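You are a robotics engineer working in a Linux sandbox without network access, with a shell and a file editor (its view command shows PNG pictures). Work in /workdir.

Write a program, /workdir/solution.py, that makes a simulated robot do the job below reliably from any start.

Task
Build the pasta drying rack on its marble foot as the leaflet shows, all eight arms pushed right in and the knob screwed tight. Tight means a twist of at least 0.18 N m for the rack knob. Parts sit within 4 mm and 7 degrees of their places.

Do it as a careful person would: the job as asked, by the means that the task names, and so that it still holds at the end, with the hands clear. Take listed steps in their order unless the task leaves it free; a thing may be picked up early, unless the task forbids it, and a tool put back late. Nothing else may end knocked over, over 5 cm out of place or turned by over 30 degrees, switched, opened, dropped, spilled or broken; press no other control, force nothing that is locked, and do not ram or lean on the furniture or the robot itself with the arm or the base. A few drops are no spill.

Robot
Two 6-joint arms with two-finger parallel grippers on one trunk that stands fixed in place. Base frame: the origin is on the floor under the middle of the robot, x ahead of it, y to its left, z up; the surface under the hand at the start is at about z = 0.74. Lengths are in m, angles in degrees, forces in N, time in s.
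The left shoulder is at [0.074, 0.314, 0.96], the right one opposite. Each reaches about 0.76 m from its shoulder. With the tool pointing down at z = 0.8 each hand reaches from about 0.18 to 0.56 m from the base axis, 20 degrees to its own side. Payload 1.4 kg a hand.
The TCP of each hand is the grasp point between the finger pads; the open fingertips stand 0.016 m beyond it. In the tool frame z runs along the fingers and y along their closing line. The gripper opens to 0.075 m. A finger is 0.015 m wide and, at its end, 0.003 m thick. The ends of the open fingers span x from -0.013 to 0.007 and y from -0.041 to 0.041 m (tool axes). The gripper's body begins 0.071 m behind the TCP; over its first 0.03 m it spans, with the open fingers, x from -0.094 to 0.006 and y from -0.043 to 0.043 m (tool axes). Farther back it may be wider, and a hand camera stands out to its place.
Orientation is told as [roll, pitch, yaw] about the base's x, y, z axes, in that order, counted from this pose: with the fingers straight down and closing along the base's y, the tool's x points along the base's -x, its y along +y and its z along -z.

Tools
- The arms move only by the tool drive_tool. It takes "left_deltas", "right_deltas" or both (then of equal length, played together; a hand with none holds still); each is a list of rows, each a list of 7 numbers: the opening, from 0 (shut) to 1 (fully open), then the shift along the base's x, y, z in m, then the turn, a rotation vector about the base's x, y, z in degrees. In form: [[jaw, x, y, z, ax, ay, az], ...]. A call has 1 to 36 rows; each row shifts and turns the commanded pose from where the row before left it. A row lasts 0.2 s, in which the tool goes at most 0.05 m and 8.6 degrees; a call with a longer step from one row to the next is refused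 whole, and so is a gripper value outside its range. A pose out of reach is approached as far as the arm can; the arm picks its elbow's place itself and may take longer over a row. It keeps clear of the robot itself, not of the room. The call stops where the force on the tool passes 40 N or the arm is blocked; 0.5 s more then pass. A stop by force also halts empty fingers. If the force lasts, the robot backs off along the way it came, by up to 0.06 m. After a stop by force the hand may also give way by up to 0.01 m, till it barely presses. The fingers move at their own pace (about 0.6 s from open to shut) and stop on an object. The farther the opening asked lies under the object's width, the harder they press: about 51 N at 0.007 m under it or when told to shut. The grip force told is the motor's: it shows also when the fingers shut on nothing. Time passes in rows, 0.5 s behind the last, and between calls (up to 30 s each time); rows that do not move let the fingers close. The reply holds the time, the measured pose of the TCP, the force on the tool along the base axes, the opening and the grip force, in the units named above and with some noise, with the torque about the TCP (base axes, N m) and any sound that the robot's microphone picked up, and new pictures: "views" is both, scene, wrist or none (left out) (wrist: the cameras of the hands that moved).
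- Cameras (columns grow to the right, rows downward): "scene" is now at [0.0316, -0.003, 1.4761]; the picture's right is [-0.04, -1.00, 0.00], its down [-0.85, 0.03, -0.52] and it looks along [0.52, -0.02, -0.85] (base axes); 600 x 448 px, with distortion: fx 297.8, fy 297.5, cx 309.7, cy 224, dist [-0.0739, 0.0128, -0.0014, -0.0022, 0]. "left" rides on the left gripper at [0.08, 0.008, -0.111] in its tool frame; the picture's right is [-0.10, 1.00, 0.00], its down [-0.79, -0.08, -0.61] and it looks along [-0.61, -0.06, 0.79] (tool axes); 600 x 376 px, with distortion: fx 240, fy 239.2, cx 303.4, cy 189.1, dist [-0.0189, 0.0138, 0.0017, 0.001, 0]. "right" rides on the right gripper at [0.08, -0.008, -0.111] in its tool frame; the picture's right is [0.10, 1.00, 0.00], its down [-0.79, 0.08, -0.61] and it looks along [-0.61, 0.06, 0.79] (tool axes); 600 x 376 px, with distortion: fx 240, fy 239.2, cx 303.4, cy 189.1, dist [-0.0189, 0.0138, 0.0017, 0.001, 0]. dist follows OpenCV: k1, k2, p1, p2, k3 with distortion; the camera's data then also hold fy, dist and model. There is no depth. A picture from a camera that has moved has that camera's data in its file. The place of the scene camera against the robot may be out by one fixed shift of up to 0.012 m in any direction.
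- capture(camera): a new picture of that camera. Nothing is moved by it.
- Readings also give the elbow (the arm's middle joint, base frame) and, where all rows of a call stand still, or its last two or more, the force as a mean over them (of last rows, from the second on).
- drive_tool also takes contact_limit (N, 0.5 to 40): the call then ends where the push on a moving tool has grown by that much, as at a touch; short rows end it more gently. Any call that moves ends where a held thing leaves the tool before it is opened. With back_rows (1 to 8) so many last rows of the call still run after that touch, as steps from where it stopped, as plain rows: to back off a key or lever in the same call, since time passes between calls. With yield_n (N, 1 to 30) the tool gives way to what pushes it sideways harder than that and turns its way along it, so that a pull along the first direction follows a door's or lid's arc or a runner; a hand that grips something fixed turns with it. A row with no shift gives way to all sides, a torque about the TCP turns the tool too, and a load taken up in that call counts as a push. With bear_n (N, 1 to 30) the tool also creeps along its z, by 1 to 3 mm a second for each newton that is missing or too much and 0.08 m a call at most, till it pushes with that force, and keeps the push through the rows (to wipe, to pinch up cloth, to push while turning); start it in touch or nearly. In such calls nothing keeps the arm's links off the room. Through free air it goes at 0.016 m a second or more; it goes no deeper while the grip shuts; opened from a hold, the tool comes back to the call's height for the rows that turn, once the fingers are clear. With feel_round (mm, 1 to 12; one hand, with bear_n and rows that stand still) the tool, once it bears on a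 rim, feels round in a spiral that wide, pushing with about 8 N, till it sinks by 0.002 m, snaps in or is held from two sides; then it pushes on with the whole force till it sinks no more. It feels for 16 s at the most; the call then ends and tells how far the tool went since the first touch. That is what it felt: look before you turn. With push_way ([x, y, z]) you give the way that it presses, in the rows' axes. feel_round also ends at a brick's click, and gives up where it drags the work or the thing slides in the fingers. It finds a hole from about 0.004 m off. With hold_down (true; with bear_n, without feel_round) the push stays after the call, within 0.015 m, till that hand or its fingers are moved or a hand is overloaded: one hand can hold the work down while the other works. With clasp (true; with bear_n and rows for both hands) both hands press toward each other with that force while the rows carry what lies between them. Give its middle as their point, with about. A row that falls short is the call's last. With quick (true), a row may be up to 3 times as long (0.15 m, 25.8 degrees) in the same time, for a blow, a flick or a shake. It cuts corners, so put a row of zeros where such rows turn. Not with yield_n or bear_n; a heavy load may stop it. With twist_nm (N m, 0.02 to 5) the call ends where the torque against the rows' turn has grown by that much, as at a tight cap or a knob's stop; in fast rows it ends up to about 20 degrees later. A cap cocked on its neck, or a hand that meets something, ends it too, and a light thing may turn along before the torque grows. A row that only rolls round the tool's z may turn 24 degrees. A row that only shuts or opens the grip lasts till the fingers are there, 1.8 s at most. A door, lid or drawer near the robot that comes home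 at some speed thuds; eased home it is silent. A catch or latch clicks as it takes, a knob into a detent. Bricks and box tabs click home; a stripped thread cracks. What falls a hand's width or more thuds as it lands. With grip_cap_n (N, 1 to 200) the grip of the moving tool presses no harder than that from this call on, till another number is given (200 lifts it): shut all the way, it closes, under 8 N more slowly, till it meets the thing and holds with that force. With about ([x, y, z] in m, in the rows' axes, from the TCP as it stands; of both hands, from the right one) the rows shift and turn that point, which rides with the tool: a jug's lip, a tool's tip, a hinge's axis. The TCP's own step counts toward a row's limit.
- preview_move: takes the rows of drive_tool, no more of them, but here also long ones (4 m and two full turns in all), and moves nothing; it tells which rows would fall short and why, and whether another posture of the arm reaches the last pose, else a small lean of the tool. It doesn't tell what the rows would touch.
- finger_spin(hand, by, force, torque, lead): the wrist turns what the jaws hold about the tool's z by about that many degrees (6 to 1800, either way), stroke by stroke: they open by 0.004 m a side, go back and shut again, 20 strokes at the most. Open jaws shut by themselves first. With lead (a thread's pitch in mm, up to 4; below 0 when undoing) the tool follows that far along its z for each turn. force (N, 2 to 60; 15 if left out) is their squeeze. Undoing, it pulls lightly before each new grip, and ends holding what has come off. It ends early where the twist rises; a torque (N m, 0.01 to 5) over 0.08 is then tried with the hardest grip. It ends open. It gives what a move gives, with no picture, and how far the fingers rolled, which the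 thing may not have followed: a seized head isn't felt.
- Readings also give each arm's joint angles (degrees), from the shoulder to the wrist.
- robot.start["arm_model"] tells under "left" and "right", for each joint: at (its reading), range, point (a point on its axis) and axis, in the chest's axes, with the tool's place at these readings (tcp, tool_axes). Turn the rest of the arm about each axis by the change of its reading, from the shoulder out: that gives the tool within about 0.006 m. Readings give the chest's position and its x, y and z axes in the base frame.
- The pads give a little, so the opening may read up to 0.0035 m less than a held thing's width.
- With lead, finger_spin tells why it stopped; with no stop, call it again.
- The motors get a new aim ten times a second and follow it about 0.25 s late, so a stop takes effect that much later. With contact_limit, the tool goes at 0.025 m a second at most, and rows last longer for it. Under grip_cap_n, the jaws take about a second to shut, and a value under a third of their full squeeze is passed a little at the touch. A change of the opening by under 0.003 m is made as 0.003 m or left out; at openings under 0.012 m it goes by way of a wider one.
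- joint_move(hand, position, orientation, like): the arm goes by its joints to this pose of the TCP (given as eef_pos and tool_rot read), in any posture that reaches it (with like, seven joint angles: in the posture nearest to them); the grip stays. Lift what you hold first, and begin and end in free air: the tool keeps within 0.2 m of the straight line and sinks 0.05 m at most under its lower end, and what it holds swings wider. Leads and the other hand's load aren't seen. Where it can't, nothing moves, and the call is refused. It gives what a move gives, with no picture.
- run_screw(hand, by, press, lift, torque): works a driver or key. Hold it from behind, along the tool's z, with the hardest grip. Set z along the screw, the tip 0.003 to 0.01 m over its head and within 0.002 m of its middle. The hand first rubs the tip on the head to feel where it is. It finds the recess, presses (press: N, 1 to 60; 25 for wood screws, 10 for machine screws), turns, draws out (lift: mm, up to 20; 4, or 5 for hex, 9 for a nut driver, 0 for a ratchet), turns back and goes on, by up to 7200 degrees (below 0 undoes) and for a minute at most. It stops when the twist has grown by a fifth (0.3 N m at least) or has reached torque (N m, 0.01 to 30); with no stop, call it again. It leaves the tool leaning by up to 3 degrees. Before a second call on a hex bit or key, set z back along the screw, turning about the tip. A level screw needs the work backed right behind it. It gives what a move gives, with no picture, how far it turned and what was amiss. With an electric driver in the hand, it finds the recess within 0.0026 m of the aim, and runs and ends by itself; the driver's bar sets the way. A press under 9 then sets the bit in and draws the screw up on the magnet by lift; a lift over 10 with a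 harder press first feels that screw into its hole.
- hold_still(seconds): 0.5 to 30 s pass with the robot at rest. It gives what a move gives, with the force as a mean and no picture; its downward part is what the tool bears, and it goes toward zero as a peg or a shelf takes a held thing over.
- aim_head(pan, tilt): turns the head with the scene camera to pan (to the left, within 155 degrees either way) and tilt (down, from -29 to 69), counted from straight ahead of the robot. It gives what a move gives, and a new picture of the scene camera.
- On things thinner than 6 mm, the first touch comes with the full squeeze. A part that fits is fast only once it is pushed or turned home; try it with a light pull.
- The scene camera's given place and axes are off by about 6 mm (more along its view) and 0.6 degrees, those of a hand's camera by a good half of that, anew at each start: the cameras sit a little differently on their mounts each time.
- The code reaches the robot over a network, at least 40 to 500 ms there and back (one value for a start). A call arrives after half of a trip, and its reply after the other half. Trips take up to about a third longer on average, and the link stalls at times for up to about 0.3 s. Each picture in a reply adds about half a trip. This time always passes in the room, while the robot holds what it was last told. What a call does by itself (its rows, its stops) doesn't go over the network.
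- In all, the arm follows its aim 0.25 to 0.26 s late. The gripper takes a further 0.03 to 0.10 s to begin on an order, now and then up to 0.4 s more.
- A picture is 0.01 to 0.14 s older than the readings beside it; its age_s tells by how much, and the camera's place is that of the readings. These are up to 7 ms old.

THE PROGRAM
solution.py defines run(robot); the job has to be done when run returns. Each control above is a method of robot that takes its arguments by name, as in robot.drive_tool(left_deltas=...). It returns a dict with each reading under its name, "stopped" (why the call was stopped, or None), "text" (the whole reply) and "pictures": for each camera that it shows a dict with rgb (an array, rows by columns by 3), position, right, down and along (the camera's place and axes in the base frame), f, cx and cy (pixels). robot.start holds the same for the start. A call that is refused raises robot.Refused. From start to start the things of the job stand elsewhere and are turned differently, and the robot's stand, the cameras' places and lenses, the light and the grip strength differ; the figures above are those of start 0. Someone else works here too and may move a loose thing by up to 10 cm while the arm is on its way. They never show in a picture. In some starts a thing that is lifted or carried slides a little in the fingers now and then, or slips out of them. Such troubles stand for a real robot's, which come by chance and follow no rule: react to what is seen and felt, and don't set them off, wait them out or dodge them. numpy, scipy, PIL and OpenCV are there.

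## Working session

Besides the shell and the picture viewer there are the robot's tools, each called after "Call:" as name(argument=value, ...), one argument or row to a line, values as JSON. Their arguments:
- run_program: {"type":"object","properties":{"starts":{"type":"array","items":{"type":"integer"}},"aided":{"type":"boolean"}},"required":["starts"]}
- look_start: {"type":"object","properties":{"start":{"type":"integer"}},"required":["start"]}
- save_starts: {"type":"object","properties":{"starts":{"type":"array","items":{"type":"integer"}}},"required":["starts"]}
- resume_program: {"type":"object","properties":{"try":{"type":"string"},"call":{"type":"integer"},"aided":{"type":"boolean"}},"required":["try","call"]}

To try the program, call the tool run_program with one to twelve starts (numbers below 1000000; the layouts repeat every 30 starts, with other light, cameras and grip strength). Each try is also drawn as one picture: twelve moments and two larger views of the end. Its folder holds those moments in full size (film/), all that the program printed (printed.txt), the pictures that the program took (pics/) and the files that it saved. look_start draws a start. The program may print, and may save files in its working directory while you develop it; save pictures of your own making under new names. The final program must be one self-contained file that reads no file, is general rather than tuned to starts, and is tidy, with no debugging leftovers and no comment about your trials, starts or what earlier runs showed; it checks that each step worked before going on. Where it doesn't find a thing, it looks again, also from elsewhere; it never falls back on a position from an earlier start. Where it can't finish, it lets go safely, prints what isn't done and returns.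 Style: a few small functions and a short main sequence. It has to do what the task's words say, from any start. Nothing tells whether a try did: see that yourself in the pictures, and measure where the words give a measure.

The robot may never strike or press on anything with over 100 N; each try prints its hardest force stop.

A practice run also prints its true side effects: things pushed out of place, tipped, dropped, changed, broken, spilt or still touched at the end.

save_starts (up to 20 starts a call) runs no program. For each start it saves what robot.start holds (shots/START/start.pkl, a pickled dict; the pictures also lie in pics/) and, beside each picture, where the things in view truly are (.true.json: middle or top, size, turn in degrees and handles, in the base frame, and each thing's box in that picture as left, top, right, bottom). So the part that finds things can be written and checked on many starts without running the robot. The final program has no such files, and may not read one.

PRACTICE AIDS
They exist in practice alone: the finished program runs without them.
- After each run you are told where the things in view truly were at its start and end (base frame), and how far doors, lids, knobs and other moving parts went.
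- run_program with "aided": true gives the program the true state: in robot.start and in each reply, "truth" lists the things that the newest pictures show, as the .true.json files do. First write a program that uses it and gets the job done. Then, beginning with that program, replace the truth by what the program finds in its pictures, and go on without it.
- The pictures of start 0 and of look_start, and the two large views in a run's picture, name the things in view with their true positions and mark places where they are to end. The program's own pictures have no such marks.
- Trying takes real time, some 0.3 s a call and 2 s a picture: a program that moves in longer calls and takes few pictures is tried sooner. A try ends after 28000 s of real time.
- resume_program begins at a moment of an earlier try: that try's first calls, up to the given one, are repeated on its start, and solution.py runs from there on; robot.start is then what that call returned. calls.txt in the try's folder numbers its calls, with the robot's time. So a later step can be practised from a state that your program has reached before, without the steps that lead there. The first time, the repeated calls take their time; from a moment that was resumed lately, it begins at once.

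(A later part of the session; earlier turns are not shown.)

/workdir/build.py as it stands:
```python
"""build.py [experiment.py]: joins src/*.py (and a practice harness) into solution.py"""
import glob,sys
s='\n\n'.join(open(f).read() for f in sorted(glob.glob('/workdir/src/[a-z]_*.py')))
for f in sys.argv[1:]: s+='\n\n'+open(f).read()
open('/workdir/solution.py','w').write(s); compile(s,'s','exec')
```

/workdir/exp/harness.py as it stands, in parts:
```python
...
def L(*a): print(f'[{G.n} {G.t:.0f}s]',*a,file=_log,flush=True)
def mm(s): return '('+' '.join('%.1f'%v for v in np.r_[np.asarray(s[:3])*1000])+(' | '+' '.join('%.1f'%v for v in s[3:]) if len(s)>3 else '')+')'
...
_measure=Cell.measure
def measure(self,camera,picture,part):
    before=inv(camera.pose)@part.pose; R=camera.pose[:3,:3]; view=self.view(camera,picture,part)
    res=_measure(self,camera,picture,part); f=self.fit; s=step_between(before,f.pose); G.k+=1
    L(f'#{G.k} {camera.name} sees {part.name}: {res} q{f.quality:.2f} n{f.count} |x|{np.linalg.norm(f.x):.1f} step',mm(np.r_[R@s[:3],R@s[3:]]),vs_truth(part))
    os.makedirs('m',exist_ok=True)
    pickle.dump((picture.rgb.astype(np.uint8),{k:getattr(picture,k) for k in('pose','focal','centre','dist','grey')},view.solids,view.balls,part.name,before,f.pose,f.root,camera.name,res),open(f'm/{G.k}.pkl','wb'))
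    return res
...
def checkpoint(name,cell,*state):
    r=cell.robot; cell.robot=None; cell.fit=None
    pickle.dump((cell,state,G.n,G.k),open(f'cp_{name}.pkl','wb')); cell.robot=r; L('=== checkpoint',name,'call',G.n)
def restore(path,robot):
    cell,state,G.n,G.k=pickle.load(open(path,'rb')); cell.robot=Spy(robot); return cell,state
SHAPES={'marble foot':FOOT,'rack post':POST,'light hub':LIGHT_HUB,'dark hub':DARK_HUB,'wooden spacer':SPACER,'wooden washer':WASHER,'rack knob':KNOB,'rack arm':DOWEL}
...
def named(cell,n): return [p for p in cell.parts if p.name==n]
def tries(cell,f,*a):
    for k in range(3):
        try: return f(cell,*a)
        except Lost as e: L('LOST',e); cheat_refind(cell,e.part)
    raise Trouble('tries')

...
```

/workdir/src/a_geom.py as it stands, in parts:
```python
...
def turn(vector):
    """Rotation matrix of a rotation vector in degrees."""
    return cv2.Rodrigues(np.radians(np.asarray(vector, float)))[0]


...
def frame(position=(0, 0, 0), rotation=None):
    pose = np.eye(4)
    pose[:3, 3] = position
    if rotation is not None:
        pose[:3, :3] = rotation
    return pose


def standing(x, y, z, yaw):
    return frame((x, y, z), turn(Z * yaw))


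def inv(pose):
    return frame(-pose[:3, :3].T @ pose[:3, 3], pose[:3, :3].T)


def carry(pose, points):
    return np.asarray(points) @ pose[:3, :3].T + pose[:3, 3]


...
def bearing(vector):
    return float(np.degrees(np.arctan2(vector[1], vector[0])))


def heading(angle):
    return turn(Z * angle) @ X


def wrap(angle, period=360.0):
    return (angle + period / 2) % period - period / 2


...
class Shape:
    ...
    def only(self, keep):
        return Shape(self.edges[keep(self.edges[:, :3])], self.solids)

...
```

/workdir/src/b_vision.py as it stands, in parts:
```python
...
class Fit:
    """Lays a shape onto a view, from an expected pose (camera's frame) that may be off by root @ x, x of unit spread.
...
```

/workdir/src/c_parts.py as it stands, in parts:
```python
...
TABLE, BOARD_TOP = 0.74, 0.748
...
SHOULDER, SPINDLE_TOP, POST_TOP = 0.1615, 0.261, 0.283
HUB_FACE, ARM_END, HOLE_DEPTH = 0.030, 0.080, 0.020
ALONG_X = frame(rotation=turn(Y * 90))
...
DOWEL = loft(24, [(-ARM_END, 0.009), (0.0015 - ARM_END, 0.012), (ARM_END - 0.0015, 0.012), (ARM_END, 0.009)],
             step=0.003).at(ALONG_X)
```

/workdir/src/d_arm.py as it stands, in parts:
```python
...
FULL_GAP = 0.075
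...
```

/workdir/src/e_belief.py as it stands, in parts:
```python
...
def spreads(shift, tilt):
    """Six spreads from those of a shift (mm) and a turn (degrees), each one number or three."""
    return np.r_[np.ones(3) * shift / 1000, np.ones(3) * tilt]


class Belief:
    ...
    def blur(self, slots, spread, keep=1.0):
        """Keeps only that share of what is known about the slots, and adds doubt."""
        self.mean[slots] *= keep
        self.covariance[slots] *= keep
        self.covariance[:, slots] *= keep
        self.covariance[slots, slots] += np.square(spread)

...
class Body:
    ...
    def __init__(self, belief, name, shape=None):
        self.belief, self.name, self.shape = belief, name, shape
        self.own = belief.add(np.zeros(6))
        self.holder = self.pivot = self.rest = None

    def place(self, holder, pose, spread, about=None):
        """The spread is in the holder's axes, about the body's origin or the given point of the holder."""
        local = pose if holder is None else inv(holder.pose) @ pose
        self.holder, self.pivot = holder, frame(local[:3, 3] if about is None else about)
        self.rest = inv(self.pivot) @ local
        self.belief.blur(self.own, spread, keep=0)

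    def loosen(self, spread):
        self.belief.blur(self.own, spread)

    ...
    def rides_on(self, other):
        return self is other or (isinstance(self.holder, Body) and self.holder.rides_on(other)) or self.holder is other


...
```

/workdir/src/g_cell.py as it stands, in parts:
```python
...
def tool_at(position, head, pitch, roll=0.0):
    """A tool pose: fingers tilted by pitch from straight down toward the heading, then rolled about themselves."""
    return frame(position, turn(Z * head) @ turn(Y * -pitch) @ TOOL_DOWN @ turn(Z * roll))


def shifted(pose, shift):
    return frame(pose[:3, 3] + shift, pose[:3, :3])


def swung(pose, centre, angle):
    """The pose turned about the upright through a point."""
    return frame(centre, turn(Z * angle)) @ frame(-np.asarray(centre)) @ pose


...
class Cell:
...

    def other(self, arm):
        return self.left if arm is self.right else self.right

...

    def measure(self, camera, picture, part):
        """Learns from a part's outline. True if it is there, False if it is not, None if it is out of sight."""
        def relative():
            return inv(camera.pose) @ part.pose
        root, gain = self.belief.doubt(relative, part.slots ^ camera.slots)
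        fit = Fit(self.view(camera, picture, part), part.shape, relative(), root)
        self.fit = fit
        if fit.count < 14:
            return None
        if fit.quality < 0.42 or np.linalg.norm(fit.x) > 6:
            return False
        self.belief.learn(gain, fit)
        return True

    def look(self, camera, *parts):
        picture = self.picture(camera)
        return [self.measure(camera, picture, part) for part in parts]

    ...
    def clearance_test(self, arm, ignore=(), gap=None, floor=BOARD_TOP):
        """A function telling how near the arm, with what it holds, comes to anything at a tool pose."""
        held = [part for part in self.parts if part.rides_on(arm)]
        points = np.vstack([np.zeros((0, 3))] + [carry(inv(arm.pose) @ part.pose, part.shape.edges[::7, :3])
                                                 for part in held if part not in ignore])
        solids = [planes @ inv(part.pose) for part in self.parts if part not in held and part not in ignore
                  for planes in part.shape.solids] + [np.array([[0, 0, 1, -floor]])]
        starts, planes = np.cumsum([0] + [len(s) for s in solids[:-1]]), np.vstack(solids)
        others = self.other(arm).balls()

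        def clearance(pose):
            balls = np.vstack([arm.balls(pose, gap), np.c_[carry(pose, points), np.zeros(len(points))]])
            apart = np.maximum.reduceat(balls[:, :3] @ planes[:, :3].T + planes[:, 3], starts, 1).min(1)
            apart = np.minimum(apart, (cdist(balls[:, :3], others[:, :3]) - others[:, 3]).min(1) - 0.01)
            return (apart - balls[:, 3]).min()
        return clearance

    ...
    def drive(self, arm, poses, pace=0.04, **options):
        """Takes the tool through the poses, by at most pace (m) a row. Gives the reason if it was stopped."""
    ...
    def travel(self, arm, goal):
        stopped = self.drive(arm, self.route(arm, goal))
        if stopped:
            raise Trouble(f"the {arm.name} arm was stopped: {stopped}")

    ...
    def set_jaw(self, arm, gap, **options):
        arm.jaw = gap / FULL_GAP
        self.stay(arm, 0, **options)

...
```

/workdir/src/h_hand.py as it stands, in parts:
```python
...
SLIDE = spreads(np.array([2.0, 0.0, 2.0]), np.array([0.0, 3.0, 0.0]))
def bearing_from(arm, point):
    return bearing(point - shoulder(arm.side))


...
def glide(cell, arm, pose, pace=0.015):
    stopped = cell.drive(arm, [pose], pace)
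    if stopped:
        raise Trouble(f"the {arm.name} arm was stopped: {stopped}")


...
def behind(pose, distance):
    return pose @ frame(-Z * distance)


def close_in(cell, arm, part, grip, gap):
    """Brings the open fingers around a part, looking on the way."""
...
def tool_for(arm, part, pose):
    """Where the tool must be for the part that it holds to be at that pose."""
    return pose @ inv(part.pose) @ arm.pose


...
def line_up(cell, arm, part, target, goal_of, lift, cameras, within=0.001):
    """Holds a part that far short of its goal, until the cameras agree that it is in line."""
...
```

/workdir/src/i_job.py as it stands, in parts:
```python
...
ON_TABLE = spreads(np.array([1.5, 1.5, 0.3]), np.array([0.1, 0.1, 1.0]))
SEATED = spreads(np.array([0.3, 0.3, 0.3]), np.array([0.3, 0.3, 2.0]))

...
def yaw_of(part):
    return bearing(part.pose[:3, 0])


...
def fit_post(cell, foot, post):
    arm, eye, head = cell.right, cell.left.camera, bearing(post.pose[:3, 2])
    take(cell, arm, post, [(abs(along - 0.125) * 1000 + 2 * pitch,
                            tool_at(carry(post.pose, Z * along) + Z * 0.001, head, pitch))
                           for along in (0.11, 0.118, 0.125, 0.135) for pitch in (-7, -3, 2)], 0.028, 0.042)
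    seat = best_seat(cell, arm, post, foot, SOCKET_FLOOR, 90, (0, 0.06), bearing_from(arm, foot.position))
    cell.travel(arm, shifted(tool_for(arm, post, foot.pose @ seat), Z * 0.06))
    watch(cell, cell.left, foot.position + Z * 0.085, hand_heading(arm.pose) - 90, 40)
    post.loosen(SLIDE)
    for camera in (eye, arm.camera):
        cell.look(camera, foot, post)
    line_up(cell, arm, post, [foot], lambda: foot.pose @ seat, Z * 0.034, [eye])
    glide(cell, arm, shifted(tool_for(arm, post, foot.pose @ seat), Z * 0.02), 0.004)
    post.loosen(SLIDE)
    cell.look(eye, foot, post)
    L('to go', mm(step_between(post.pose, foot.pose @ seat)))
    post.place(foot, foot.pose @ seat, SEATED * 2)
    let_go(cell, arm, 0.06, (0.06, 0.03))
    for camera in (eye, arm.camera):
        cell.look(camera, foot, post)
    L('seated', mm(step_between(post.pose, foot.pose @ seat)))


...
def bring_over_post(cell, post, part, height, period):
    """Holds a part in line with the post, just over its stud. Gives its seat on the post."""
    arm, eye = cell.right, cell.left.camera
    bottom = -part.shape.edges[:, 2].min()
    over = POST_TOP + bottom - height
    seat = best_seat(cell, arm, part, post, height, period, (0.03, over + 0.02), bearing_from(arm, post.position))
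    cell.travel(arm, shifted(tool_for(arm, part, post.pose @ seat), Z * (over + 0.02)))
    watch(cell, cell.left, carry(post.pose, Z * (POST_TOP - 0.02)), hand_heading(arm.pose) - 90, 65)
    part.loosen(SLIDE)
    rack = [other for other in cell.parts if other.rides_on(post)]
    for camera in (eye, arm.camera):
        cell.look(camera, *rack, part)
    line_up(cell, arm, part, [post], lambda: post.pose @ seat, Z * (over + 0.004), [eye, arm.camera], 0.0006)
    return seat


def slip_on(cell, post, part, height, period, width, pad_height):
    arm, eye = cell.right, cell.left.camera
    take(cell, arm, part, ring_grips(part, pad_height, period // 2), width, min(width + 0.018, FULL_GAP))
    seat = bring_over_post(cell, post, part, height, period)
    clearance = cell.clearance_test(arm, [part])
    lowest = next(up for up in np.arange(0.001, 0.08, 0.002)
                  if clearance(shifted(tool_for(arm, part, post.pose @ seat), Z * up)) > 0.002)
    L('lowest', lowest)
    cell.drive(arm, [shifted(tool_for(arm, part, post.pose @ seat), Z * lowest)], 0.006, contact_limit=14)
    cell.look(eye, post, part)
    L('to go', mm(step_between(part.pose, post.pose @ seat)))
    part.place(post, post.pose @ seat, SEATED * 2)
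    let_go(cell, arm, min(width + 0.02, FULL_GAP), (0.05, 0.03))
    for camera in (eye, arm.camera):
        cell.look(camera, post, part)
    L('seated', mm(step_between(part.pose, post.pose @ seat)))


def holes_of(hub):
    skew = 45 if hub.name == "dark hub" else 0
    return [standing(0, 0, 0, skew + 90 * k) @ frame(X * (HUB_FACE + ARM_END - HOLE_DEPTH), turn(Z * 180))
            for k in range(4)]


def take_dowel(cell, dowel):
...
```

```bash
cd /workdir; python3 - <<'E'
s=open('src/c_parts.py').read()
s=s.replace("0.030, 0.080, 0.020","0.030, 0.080, 0.018")
s+='''FREE_END = DOWEL.only(lambda points: points[:, 0] < 0.012 - ARM_END)
'''
open('src/c_parts.py','w').write(s)

s=open('src/e_belief.py').read()
s=s.replace("self.holder = self.pivot = self.rest = None","self.holder = self.pivot = self.rest = self.slack = None")
s=s.replace('''        self.rest = inv(self.pivot) @ local
        self.belief.blur(self.own, spread, keep=0)
''','''        self.rest, self.slack = inv(self.pivot) @ local, spread
        self.jostle()

    def jostle(self):
        """Forgets where it is within the slack of its place."""
        self.belief.blur(self.own, self.slack, keep=0)
''')
open('src/e_belief.py','w').write(s)

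s=open('src/g_cell.py').read()
s=s.replace("def measure(self, camera, picture, part):","def measure(self, camera, picture, part, shape=None):")
s=s.replace("Fit(self.view(camera, picture, part), part.shape, relative(), root)","Fit(self.view(camera, picture, part), shape or part.shape, relative(), root)")
s=s.replace('''    def other(self, arm):''','''    def on(self, holder):
        return [part for part in self.parts if part.rides_on(holder)]

    def other(self, arm):''')
s=s.replace("held = [part for part in self.parts if part.rides_on(arm)]","held = self.on(arm)")
open('src/g_cell.py','w').write(s)

s=open('exp/harness.py').read()
s=s.replace("def measure(self,camera,picture,part):","def measure(self,camera,picture,part,shape=None):").replace("_measure(self,camera,picture,part)","_measure(self,camera,picture,part,shape)")
s+='''
def true_report(cell):
    cell.picture(cell.head); T={t['name']:t for t in G.truth}; out=[]
    for t in G.truth:
        if t['name']=='rack arm' and t['centre'][2]>0.85:
            h=T.get('dark hub' if t['centre'][2]>0.975 else 'light hub')
            if h: v=np.subtract(t['centre'],h['centre'])*1000; out.append('%s r%.1f dz%.0f'%(h['name'][0],np.linalg.norm(v),v[2]))
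    L('TRUE',out,[(n,T[n]['centre'],T[n]['tilt'],T[n]['yaw']) for n in SHAPES if n in T and n!='rack arm' and (T[n]['centre'][2]>0.85 or n=='marble foot')])
'''
open('exp/harness.py','w').write(s)

s=open('src/i_job.py').read()
s=s.replace("SEATED = spreads(np.array([0.3, 0.3, 0.3]), np.array([0.3, 0.3, 2.0]))","""IN_SOCKET = spreads(0.4, np.array([0.6, 0.6, 2.5]))
ON_POST = spreads(np.array([0.5, 0.5, 0.8]), np.array([1.8, 1.8, 3.0]))
IN_HOLE = spreads(0.7, 1.5)
DROOP = frame(X * 0.07, turn(Y * -3)) @ frame(-X * 0.07)""")
s=s.replace("post.place(foot, foot.pose @ seat, SEATED * 2)","post.place(foot, foot.pose @ seat, IN_SOCKET)").replace("part.place(post, post.pose @ seat, SEATED * 2)","part.place(post, post.pose @ seat, ON_POST)")
s=s.replace("rack = [other for other in cell.parts if other.rides_on(post)]","rack = [other for other in cell.on(post) if other.shape is not DOWEL]")
s+='''

def empty_holes(cell, hub):
    return [seat for seat in holes_of(hub) if not any(
        np.linalg.norm(part.position - carry(hub.pose, seat[:3, 3])) < 0.04 for part in cell.on(hub))]


def turn_rack(cell, foot, post, hub, site):
    """Turns the rack by its top till an empty hole faces the left hand. Gives the seat in that hole."""
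    arm, dark = cell.right, hub.name == "dark hub"
    handle, height, width, gap = (hub, 0.009, 0.06, FULL_GAP) if dark else (post, SPINDLE_TOP - 0.016, 0.014, 0.04)
    last = bearing_from(arm, site) + (50 if dark else 42)
    way = last - (135 if dark else 90)
    angle, seat = min((((way - bearing((hub.pose @ seat)[:3, 0]) + 20) % 360 - 20, seat)
                       for seat in empty_holes(cell, hub)), key=lambda pair: pair[0])
    if abs(angle) > 12:
        flats = wrap(last - min(angle, 90) - yaw_of(handle), 90) + last - min(angle, 90) - yaw_of(handle)
        flats = 90 * round((last - min(angle, 90) - yaw_of(handle)) / 90)
        grip = behind(tool_at(Z * height, flats, 48), 0.004)
        close_in(cell, arm, handle, grip, gap)
        cell.set_jaw(arm, 0.0)
        angle, start, centre = min(angle, 97), arm.pose, foot.position
        home = np.clip(site - centre, -0.015, 0.015) * [1, 1, 0]
        cell.drive(arm, [shifted(swung(start, centre, share * (angle + 5)), share * home)
                         for share in np.linspace(0, 1, int(abs(angle) / 5.5) + 2)[1:]], 0.034)
        cell.drive(arm, [swung(arm.pose, centre, -3)])
        foot.place(None, standing(*(centre + home)[:2], TABLE, yaw_of(foot) + angle), 4 * ON_TABLE * [1, 1, 0.1, 0.2, 0.2, 1])
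        for part in cell.on(foot):
            part.jostle()
        cell.set_jaw(arm, gap)
        glide(cell, arm, behind(arm.pose, 0.05))
    return seat


def miss_of(dowel, hub, seat):
    """How far a dowel is from its seat: along the hole, to the side, upward."""
    return -(inv(hub.pose @ seat) @ dowel.pose)[:3, 3]


def fit_dowel(cell, foot, post, hub, dowel, site):
    arm, eye = cell.left, cell.right.camera
    take_dowel(cell, dowel)
    seat = turn_rack(cell, foot, post, hub, site)
    head = bearing((hub.pose @ seat)[:3, 0])
    view = behind(tool_at(hub.position + Z * 0.045 - 0.02 * heading(head), head + 90, 48), 0.06)
    cell.travel(cell.right, view)
    cell.look(eye, hub, post, foot)
    way = (hub.pose @ seat)[:3, 0]
    cell.travel(arm, shifted(tool_for(arm, dowel, hub.pose @ seat), Z * 0.03 - way * 0.06))
    dowel.loosen(SLIDE)
    cell.look(arm.camera, foot, post, hub, dowel)
    cell.look(eye, hub, dowel)
    line_up(cell, arm, dowel, [hub], lambda: hub.pose @ seat, -way * 0.025, [arm.camera, eye], 0.0013)
    way = (hub.pose @ seat)[:3, 0]
    glide(cell, arm, shifted(tool_for(arm, dowel, hub.pose @ seat), way * 0.004), 0.003)
    L('pushed', mm(miss_of(dowel, hub, seat)))
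    dowel.place(hub, hub.pose @ seat @ DROOP, IN_HOLE, about=carry(seat, X * 0.07))
    cell.set_jaw(arm, 0.03)
    glide(cell, arm, behind(arm.pose, 0.06))
    hub.jostle()
    dowel.loosen(np.r_[0.003 * np.abs(seat[:3, 0]), 0, 0, 0])
    picture = cell.picture(eye)
    cell.measure(eye, picture, hub)
    cell.measure(eye, picture, dowel, FREE_END)
    cell.measure(eye, picture, dowel)
    L('in', mm(miss_of(dowel, hub, seat)))
    cell.look(arm.camera, hub, dowel)
    L('in', mm(miss_of(dowel, hub, seat)))
'''
open('src/i_job.py','w').write(s)
E
cat > exp/e10.py <<'E'
LIMIT=2000
def main(robot):
    cell,_=restore('/workdir/runs/014_start146/cp_light.pkl',robot)
    foot,post,hub,dark,spacer,washer=(named(cell,n)[0] for n in('marble foot','rack post','light hub','dark hub','wooden spacer','wooden washer'))
    for p in cell.parts: p.shape=SHAPES[p.name]
    post.slack=IN_SOCKET; hub.slack=ON_POST; site=foot.position; D=named(cell,'rack arm')
    for d in D[:4]: tries(cell,fit_dowel,foot,post,hub,d,site)
    true_report(cell); checkpoint('arms1',cell,site)
    tries(cell,slip_on,post,spacer,SHOULDER+0.05,30,0.034,0.008); checkpoint('spacer',cell,site)
    tries(cell,slip_on,post,dark,SHOULDER+0.085,90,0.06,0.005); checkpoint('dark',cell,site)
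    for d in D[4:]: tries(cell,fit_dowel,foot,post,dark,d,site)
    true_report(cell); checkpoint('arms2',cell,site)
    tries(cell,slip_on,post,washer,SHOULDER+0.104,30,0.044,0.001); true_report(cell); checkpoint('washer',cell,site)
E
python3 build.py exp/harness.py exp/e10.py
```

```text
(no output)
```

Call:
resume_program(
  try="014_start146",
  call=114,
  aided=true,
)

```text
start 146: the program ran to its end; ended at 590 s after 180 calls; force stops 0; side effects: none; picture: runs/021_start146/film.png
truly, at the start (base frame, m): marble foot middle [0.551, -0.082, 0.766], turned -103.0 degrees; rack post middle [0.452, -0.373, 0.772], turned -93.0 degrees; light hub middle [0.582, -0.46, 0.763], turned -93.0 degrees; rack arm middle [0.326, 0.23, 0.764], turned -90.0 degrees; rack arm middle [0.362, 0.23, 0.764], turned -90.0 degrees; rack arm middle [0.402, 0.23, 0.764], turned -90.0 degrees; rack arm middle [0.44, 0.23, 0.764], turned -90.0 degrees; dark hub middle [0.479, -0.519, 0.763], turned -93.0 degrees; rack arm middle [0.478, 0.23, 0.764], turned -90.0 degrees; rack arm middle [0.516, 0.23, 0.764], turned -90.0 degrees; rack arm middle [0.554, 0.231, 0.764], turned -90.0 degrees; rack arm middle [0.592, 0.231, 0.764], turned -90.0 degrees; wooden spacer middle [0.307, -0.292, 0.76], turned 154.0 degrees; wooden washer middle [0.405, -0.505, 0.76], turned 87.0 degrees; rack knob middle [0.345, -0.42, 0.763], turned -112.0 degrees; arm board middle [0.458, 0.23, 0.751], turned -90.0 degrees
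truly, at the end (base frame, m): marble foot middle [0.495, -0.097, 0.766], turned -115.0 degrees; rack post middle [0.495, -0.097, 0.906], turned -115.0 degrees; light hub middle [0.495, -0.097, 0.942], turned -23.0 degrees; rack arm middle [0.534, -0.013, 0.939], turned -116.0 degrees; rack arm middle [0.581, -0.131, 0.939], turned 159.0 degrees; rack arm middle [0.461, -0.182, 0.939], turned 68.0 degrees; rack arm middle [0.41, -0.061, 0.939], turned -23.0 degrees; dark hub middle [0.479, -0.52, 0.763], turned -93.0 degrees; rack arm middle [0.478, 0.23, 0.764], turned -90.0 degrees; rack arm middle [0.516, 0.23, 0.764], turned -90.0 degrees; rack arm middle [0.554, 0.231, 0.764], turned -90.0 degrees; rack arm middle [0.592, 0.231, 0.764], turned -90.0 degrees; wooden spacer middle [0.398, -0.266, 0.76], turned 153.0 degrees; wooden washer middle [0.405, -0.505, 0.76], turned 87.0 degrees; rack knob middle [0.345, -0.42, 0.763], turned -112.0 degrees; hub board middle [0.448, -0.448, 0.753], turned -93.0 degrees
EXC Trouble('tries')
```

```bash
cd /workdir; grep -E 'False|pushed|\] in |TRUE|checkpoint|LOST|stopped|to go|seated|lowest|line up|Trouble|Error|line [0-9]' runs/021_start146/log.txt | cut -c1-400
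```

```text
[142 299s] line up (-1.0 -1.6 0.5 | 0.0 0.0 -0.7)
[145 302s] line up (-0.1 0.4 -0.5 | 0.0 -0.0 0.1)
[146 306s] pushed (-3.2 0.1 -0.9)
[149 310s] in (-1.1 -1.5 2.7)
[150 310s] in (1.1 -2.6 3.5)
[179 364s] line up (-0.3 0.1 0.5 | 0.0 -0.1 -0.1)
[180 368s] pushed (-2.8 0.4 -0.0)
[183 372s] in (1.1 1.1 3.5)
[184 372s] in (0.4 1.7 3.3)
[213 425s] line up (0.0 0.8 -0.0 | 0.3 0.4 -0.1)
[214 429s] pushed (-4.4 0.3 -1.4)
[217 433s] in (1.1 0.9 3.6)
[218 433s] in (0.5 1.4 3.5)
[247 486s] line up (-0.8 -0.6 0.6 | 0.1 0.1 -0.4)
[248 491s] pushed (-3.7 -0.0 -1.8)
[251 494s] in (1.0 0.2 3.4)
[252 494s] in (0.7 0.3 3.3)
[253 494s] TRUE ['l r92.7 dz-3', 'l r92.5 dz-3', 'l r91.6 dz-3', 'l r92.4 dz-3'] [('marble foot', [0.495, -0.097, 0.766], 0, -115.0), ('rack post', [0.495, -0.097, 0.906], 0, -115.0), ('light hub', [0.495, -0.097, 0.942], 0, -23.0)]
[253 494s] === checkpoint arms1 call 253
[264 512s] LOST the wooden spacer is not where it was
[281 552s] LOST the wooden spacer is not where it was
[290 575s] #184 right sees wooden spacer: False q0.27 n127 |x|0.7 step (0.4 -0.1 -0.8 | 0.0 0.1 0.0) est-true (-86.7 -26.0 -1.0) yaw 153.0 tilt 0
[290 575s] LOST the wooden spacer is not where it was
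  File "solution.py", line 1241, in run
  File "solution.py", line 1262, in main
    tries(cell,slip_on,post,spacer,SHOULDER+0.05,30,0.034,0.008); checkpoint('spacer',cell,site)
  File "solution.py", line 1233, in tries
    raise Trouble('tries')
sol.Trouble: tries
```

```bash
cd /workdir; sed -n '/checkpoint arms1/,$p' runs/021_start146/log.txt | cut -c1-200 | head -60; python3 tmp/m.py 021 -f 3 520 172 176 177 178 180 184
```

```text
[253 494s] === checkpoint arms1 call 253
[254 502s]     R 29r (-189.9 -130.1 -198.5 | -23.0 4.5 -105.0) -> (272.4 -238.9 831.7) F[2.7, 2.1, -0.8] T[0.06, -0.01, -0.02] gap 0.0524    ["right hand out of reach, approached as far as the arm can
[255 502s] #177 right sees wooden spacer: True q0.98 n120 |x|0.9 step (1.9 0.2 -1.4 | -0.8 -0.5 -0.6) est-true (4.8 -0.1 -1.6) yaw 154.0 tilt 0
[256 504s]     R 6r (11.3 -35.6 -39.2 | -4.0 -7.2 -4.9) -> (272.4 -238.9 831.7) F[2.0, 1.1, -0.7] T[0.03, 0.03, 0.05] gap 0.0524    ["right hand out of reach, approached as far as the arm can: row 1 (
[257 504s] #178 right sees wooden spacer: True q0.99 n117 |x|0.3 step (0.1 -0.1 -0.2 | -0.0 -0.0 -0.4) est-true (4.9 -0.2 -1.7) yaw 154.0 tilt 0
[258 505s]     R 8r (31.3 -53.0 -65.3 | -3.7 -7.1 -5.3) -> (272.3 -238.9 831.6) F[1.4, 1.3, -0.6] T[0.01, 0.06, 0.01] gap 0.0524    ["right hand out of reach, approached as far as the arm can: row 1 (
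[259 506s]     R 9r (34.4 -54.7 -67.4 | -3.7 -7.1 -5.2) -> (272.3 -238.9 831.6) F[2.9, 1.0, -0.4] T[0.03, 0.02, 0.0] gap 0.0524    ["right hand out of reach, approached as far as the arm can: row 1 (r
[260 507s]     R 7r (24.0 -38.3 -47.1 | -2.6 -4.9 -3.7) -> (272.3 -238.9 831.6) F[1.0, 0.1, -0.2] T[0.01, 0.03, 0.02] gap 0.0524    ["right hand out of reach, approached as far as the arm can: row 1 (
[261 508s]     R 6r (17.2 -27.3 -33.6 | -1.9 -3.5 -2.6) -> (272.3 -238.9 831.6) F[1.1, 1.4, -0.6] T[0.03, 0.04, 0.01] gap 0.0524    ["right hand out of reach, approached as far as the arm can: row 1 (
[262 509s]     R 6r (17.2 -27.3 -33.6 | -1.9 -3.5 -2.6) -> (272.3 -238.9 831.6) F[1.1, 0.5, -0.8] T[0.03, 0.01, 0.0] gap 0.0524    ["right hand out of reach, approached as far as the arm can: row 1 (r
[263 511s]     R 1r (0.0 0.0 0.0 | 0.0 0.0 0.0) -> (272.3 -239.0 831.6) F[-0.18, -0.39, 0.22] T[-0.04, -0.01, -0.02] gap 0.0    
[264 512s]     R 1r (0.0 0.0 0.0 | 0.0 0.0 0.0) -> (272.3 -239.0 831.6) F[-0.27, -0.51, 0.29] T[0.0, -0.01, 0.0] gap 0.0489    
[264 512s] LOST the wooden spacer is not where it was
[265 520s]     L 36r (-57.3 556.9 -7.7 | 1.0 17.3 59.9) -> (296.1 517.8 987.4) F[1.4, 1.7, 0.9] T[0.01, -0.01, 0.05] gap 0.0298    
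[266 523s]     L 10r (-100.7 42.7 0.7 | -3.6 0.6 13.4) -> (194.8 560.6 988.4) F[-0.04, 0.62, -0.48] T[0.03, 0.03, 0.01] gap 0.0298    
[267 531s]     R 36r (-62.5 -299.1 146.2 | 20.5 15.8 -17.4) -> (209.5 -538.7 977.6) F[-0.3, 5.6, -3.7] T[-0.11, 0.01, -0.12] gap 0.0489    
[268 532s]     R 4r (-18.2 -13.2 9.5 | 0.3 -1.3 -0.7) -> (191.7 -551.9 987.0) F[-1.45, 3.13, -2.21] T[-0.03, 0.03, -0.06] gap 0.0489    
[269 532s] #179 scene sees wooden spacer: True q0.97 n64 |x|0.4 step (4.2 0.4 -0.3 | 0.4 0.5 -0.0) est-true (4.0 0.4 -0.2) yaw 154.0 tilt 0
[270 541s]     R 36r (79.8 280.6 -157.1 | -26.0 -13.8 12.7) -> (273.8 -275.7 832.5) F[0.1, -1.3, 2.0] T[0.03, 0.05, 0.08] gap 0.0519    ["right hand out of reach, approached as far as the arm can: row
[271 542s]     R 5r (-8.7 14.3 -6.7 | -0.1 -5.4 2.5) -> (273.7 -275.6 832.5) F[0.6, -1.1, 1.0] T[0.04, 0.04, 0.02] gap 0.0519    ["right hand out of reach, approached as far as the arm can: row 1 (row
[272 542s] #180 right sees wooden spacer: True q0.99 n125 |x|0.8 step (1.5 -0.0 -1.6 | -0.8 -0.3 -0.1) est-true (4.7 -0.1 -1.6) yaw 154.0 tilt 0
[273 544s]     R 5r (10.1 1.3 -39.9 | -0.9 -7.3 2.8) -> (273.7 -275.6 832.4) F[1.4, -1.0, 0.6] T[0.03, 0.03, 0.01] gap 0.0519    ["right hand out of reach, approached as far as the arm can: row 1 (row
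[274 544s] #181 right sees wooden spacer: True q0.99 n125 |x|0.2 step (0.0 -0.0 -0.0 | -0.1 -0.0 -0.0) est-true (4.8 -0.1 -1.6) yaw 154.0 tilt 0
[275 545s]     R 7r (30.1 -15.9 -66.1 | -0.6 -7.2 2.8) -> (273.7 -275.6 832.4) F[0.7, 0.1, 1.1] T[0.0, 0.07, 0.02] gap 0.0519    ["right hand out of reach, approached as far as the arm can: row 1 (row
[276 546s]     R 8r (33.2 -17.7 -68.3 | -0.6 -7.1 2.8) -> (273.6 -275.7 832.4) F[0.3, -0.4, 1.2] T[-0.01, 0.04, 0.03] gap 0.0519    ["right hand out of reach, approached as far as the arm can: row 1 (
[277 547s]     R 6r (23.3 -12.3 -47.7 | -0.4 -5.0 2.0) -> (273.6 -275.7 832.4) F[0.4, -0.5, 1.7] T[0.06, 0.03, 0.02] gap 0.0519    ["right hand out of reach, approached as far as the arm can: row 1 (r
[278 548s]     R 5r (16.6 -8.8 -34.1 | -0.3 -3.6 1.4) -> (273.6 -275.7 832.4) F[1.2, 0.3, 0.6] T[0.02, 0.02, 0.02] gap 0.0519    ["right hand out of reach, approached as far as the arm can: row 1 (row
[279 549s]     R 5r (16.6 -8.8 -34.1 | -0.3 -3.6 1.4) -> (273.6 -275.7 832.3) F[0.1, -0.4, 1.1] T[0.02, 0.03, 0.01] gap 0.0519    ["right hand out of reach, approached as far as the arm can: row 1 (ro
[280 551s]     R 1r (0.0 0.0 0.0 | 0.0 0.0 0.0) -> (273.4 -276.4 831.9) F[-0.54, -0.74, -0.09] T[0.04, -0.04, -0.02] gap 0.0    
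[281 552s]     R 1r (0.0 0.0 0.0 | 0.0 0.0 0.0) -> (273.4 -276.5 832.1) F[-0.05, -0.04, -0.82] T[-0.02, -0.01, 0.02] gap 0.0486    
[281 552s] LOST the wooden spacer is not where it was
[282 554s]     L 3r (0.9 -0.9 -1.4 | 0.2 0.1 -0.2) -> (195.4 559.0 986.8) F[1.62, 4.33, 2.07] T[-0.06, -0.01, 0.04] gap 0.0298    
[283 562s]     R 36r (-81.8 -274.6 155.1 | 25.8 12.7 -12.2) -> (192.2 -551.7 986.5) F[-0.7, 2.1, -2.1] T[-0.02, 0.03, -0.02] gap 0.0486    
[284 563s]     R 1r (0.0 0.0 0.0 | 0.0 0.0 0.0) -> (192.2 -551.7 986.6) F[-1.07, 2.45, -1.92] T[-0.02, 0.03, -0.03] gap 0.0486    
[285 563s] #182 scene sees wooden spacer: True q0.98 n65 |x|0.4 step (4.1 0.5 -0.3 | 0.5 0.4 -0.0) est-true (4.0 0.5 -0.1) yaw 154.0 tilt 0
[286 571s]     R 36r (90.5 289.0 -155.6 | -31.0 -8.3 -0.2) -> (282.2 -262.5 831.8) F[0.2, -2.0, 1.2] T[0.03, 0.04, 0.05] gap 0.0516    
[287 573s]     R 5r (-6.8 16.3 -5.7 | -1.3 -6.3 2.4) -> (275.1 -246.2 825.7) F[0.43, -0.17, 1.34] T[0.0, 0.07, 0.02] gap 0.0516    
[288 573s] #183 right sees wooden spacer: True q0.97 n119 |x|0.6 step (0.0 -1.0 -1.1 | -0.9 0.0 -0.5) est-true (4.3 0.0 -1.0) yaw 154.0 tilt 0
[289 575s]     R 5r (14.7 -23.2 -30.1 | -0.9 -0.1 -0.8) -> (289.6 -268.8 796.4) F[-0.41, 0.2, 1.95] T[0.05, 0.0, -0.02] gap 0.0516    
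[290 575s] #184 right sees wooden spacer: False q0.27 n127 |x|0.7 step (0.4 -0.1 -0.8 | 0.0 0.1 0.0) est-true (-86.7 -26.0 -1.0) yaw 153.0 tilt 0
[290 575s] LOST the wooden spacer is not where it was
[291 577s]     L 3r (0.4 0.8 0.3 | -0.1 0.1 0.1) -> (196.1 559.1 986.8) F[-1.93, -2.11, -1.4] T[-0.02, 0.02, 0.0] gap 0.0298    
[292 586s]     R 36r (-22.8 -214.0 148.2 | 29.0 21.2 -6.2) -> (267.4 -483.2 943.4) F[-2.0, 2.4, -2.1] T[-0.07, 0.01, -0.04] gap 0.0516    
[293 589s]     R 11r (-75.6 -68.8 42.6 | 0.2 -2.4 6.4) -> (192.2 -552.4 986.4) F[0.12, -0.07, -0.69] T[-0.05, -0.01, -0.06] gap 0.0516    
[294 589s] #185 scene sees wooden spacer: True q1.00 n61 |x|0.5 step (4.7 1.6 -0.0 | 0.1 0.4 0.1) est-true (4.5 1.6 0.0) yaw 153.0 tilt 0
[294 589s] Traceback (most recent call last):
  File "solution.py", line 1241, in run
    try: main(robot)
         ~~~~^^^^^^^
  File "solution.py", line 1262, in main
    tries(cell,slip_on,post,spacer,SHOULDER+0.05,30,0.034,0.008); checkpoint('spacer',cell,site)
    ~~~~~^^^^^^^^^^^^^^^^^^^^^^^^^^^^^^^^^^^^^^^^^^^^^^^^^^^^^^^
  File "solution.py", line 1233, in tries
    raise Trouble('tries')
sol.Trouble: tries
```

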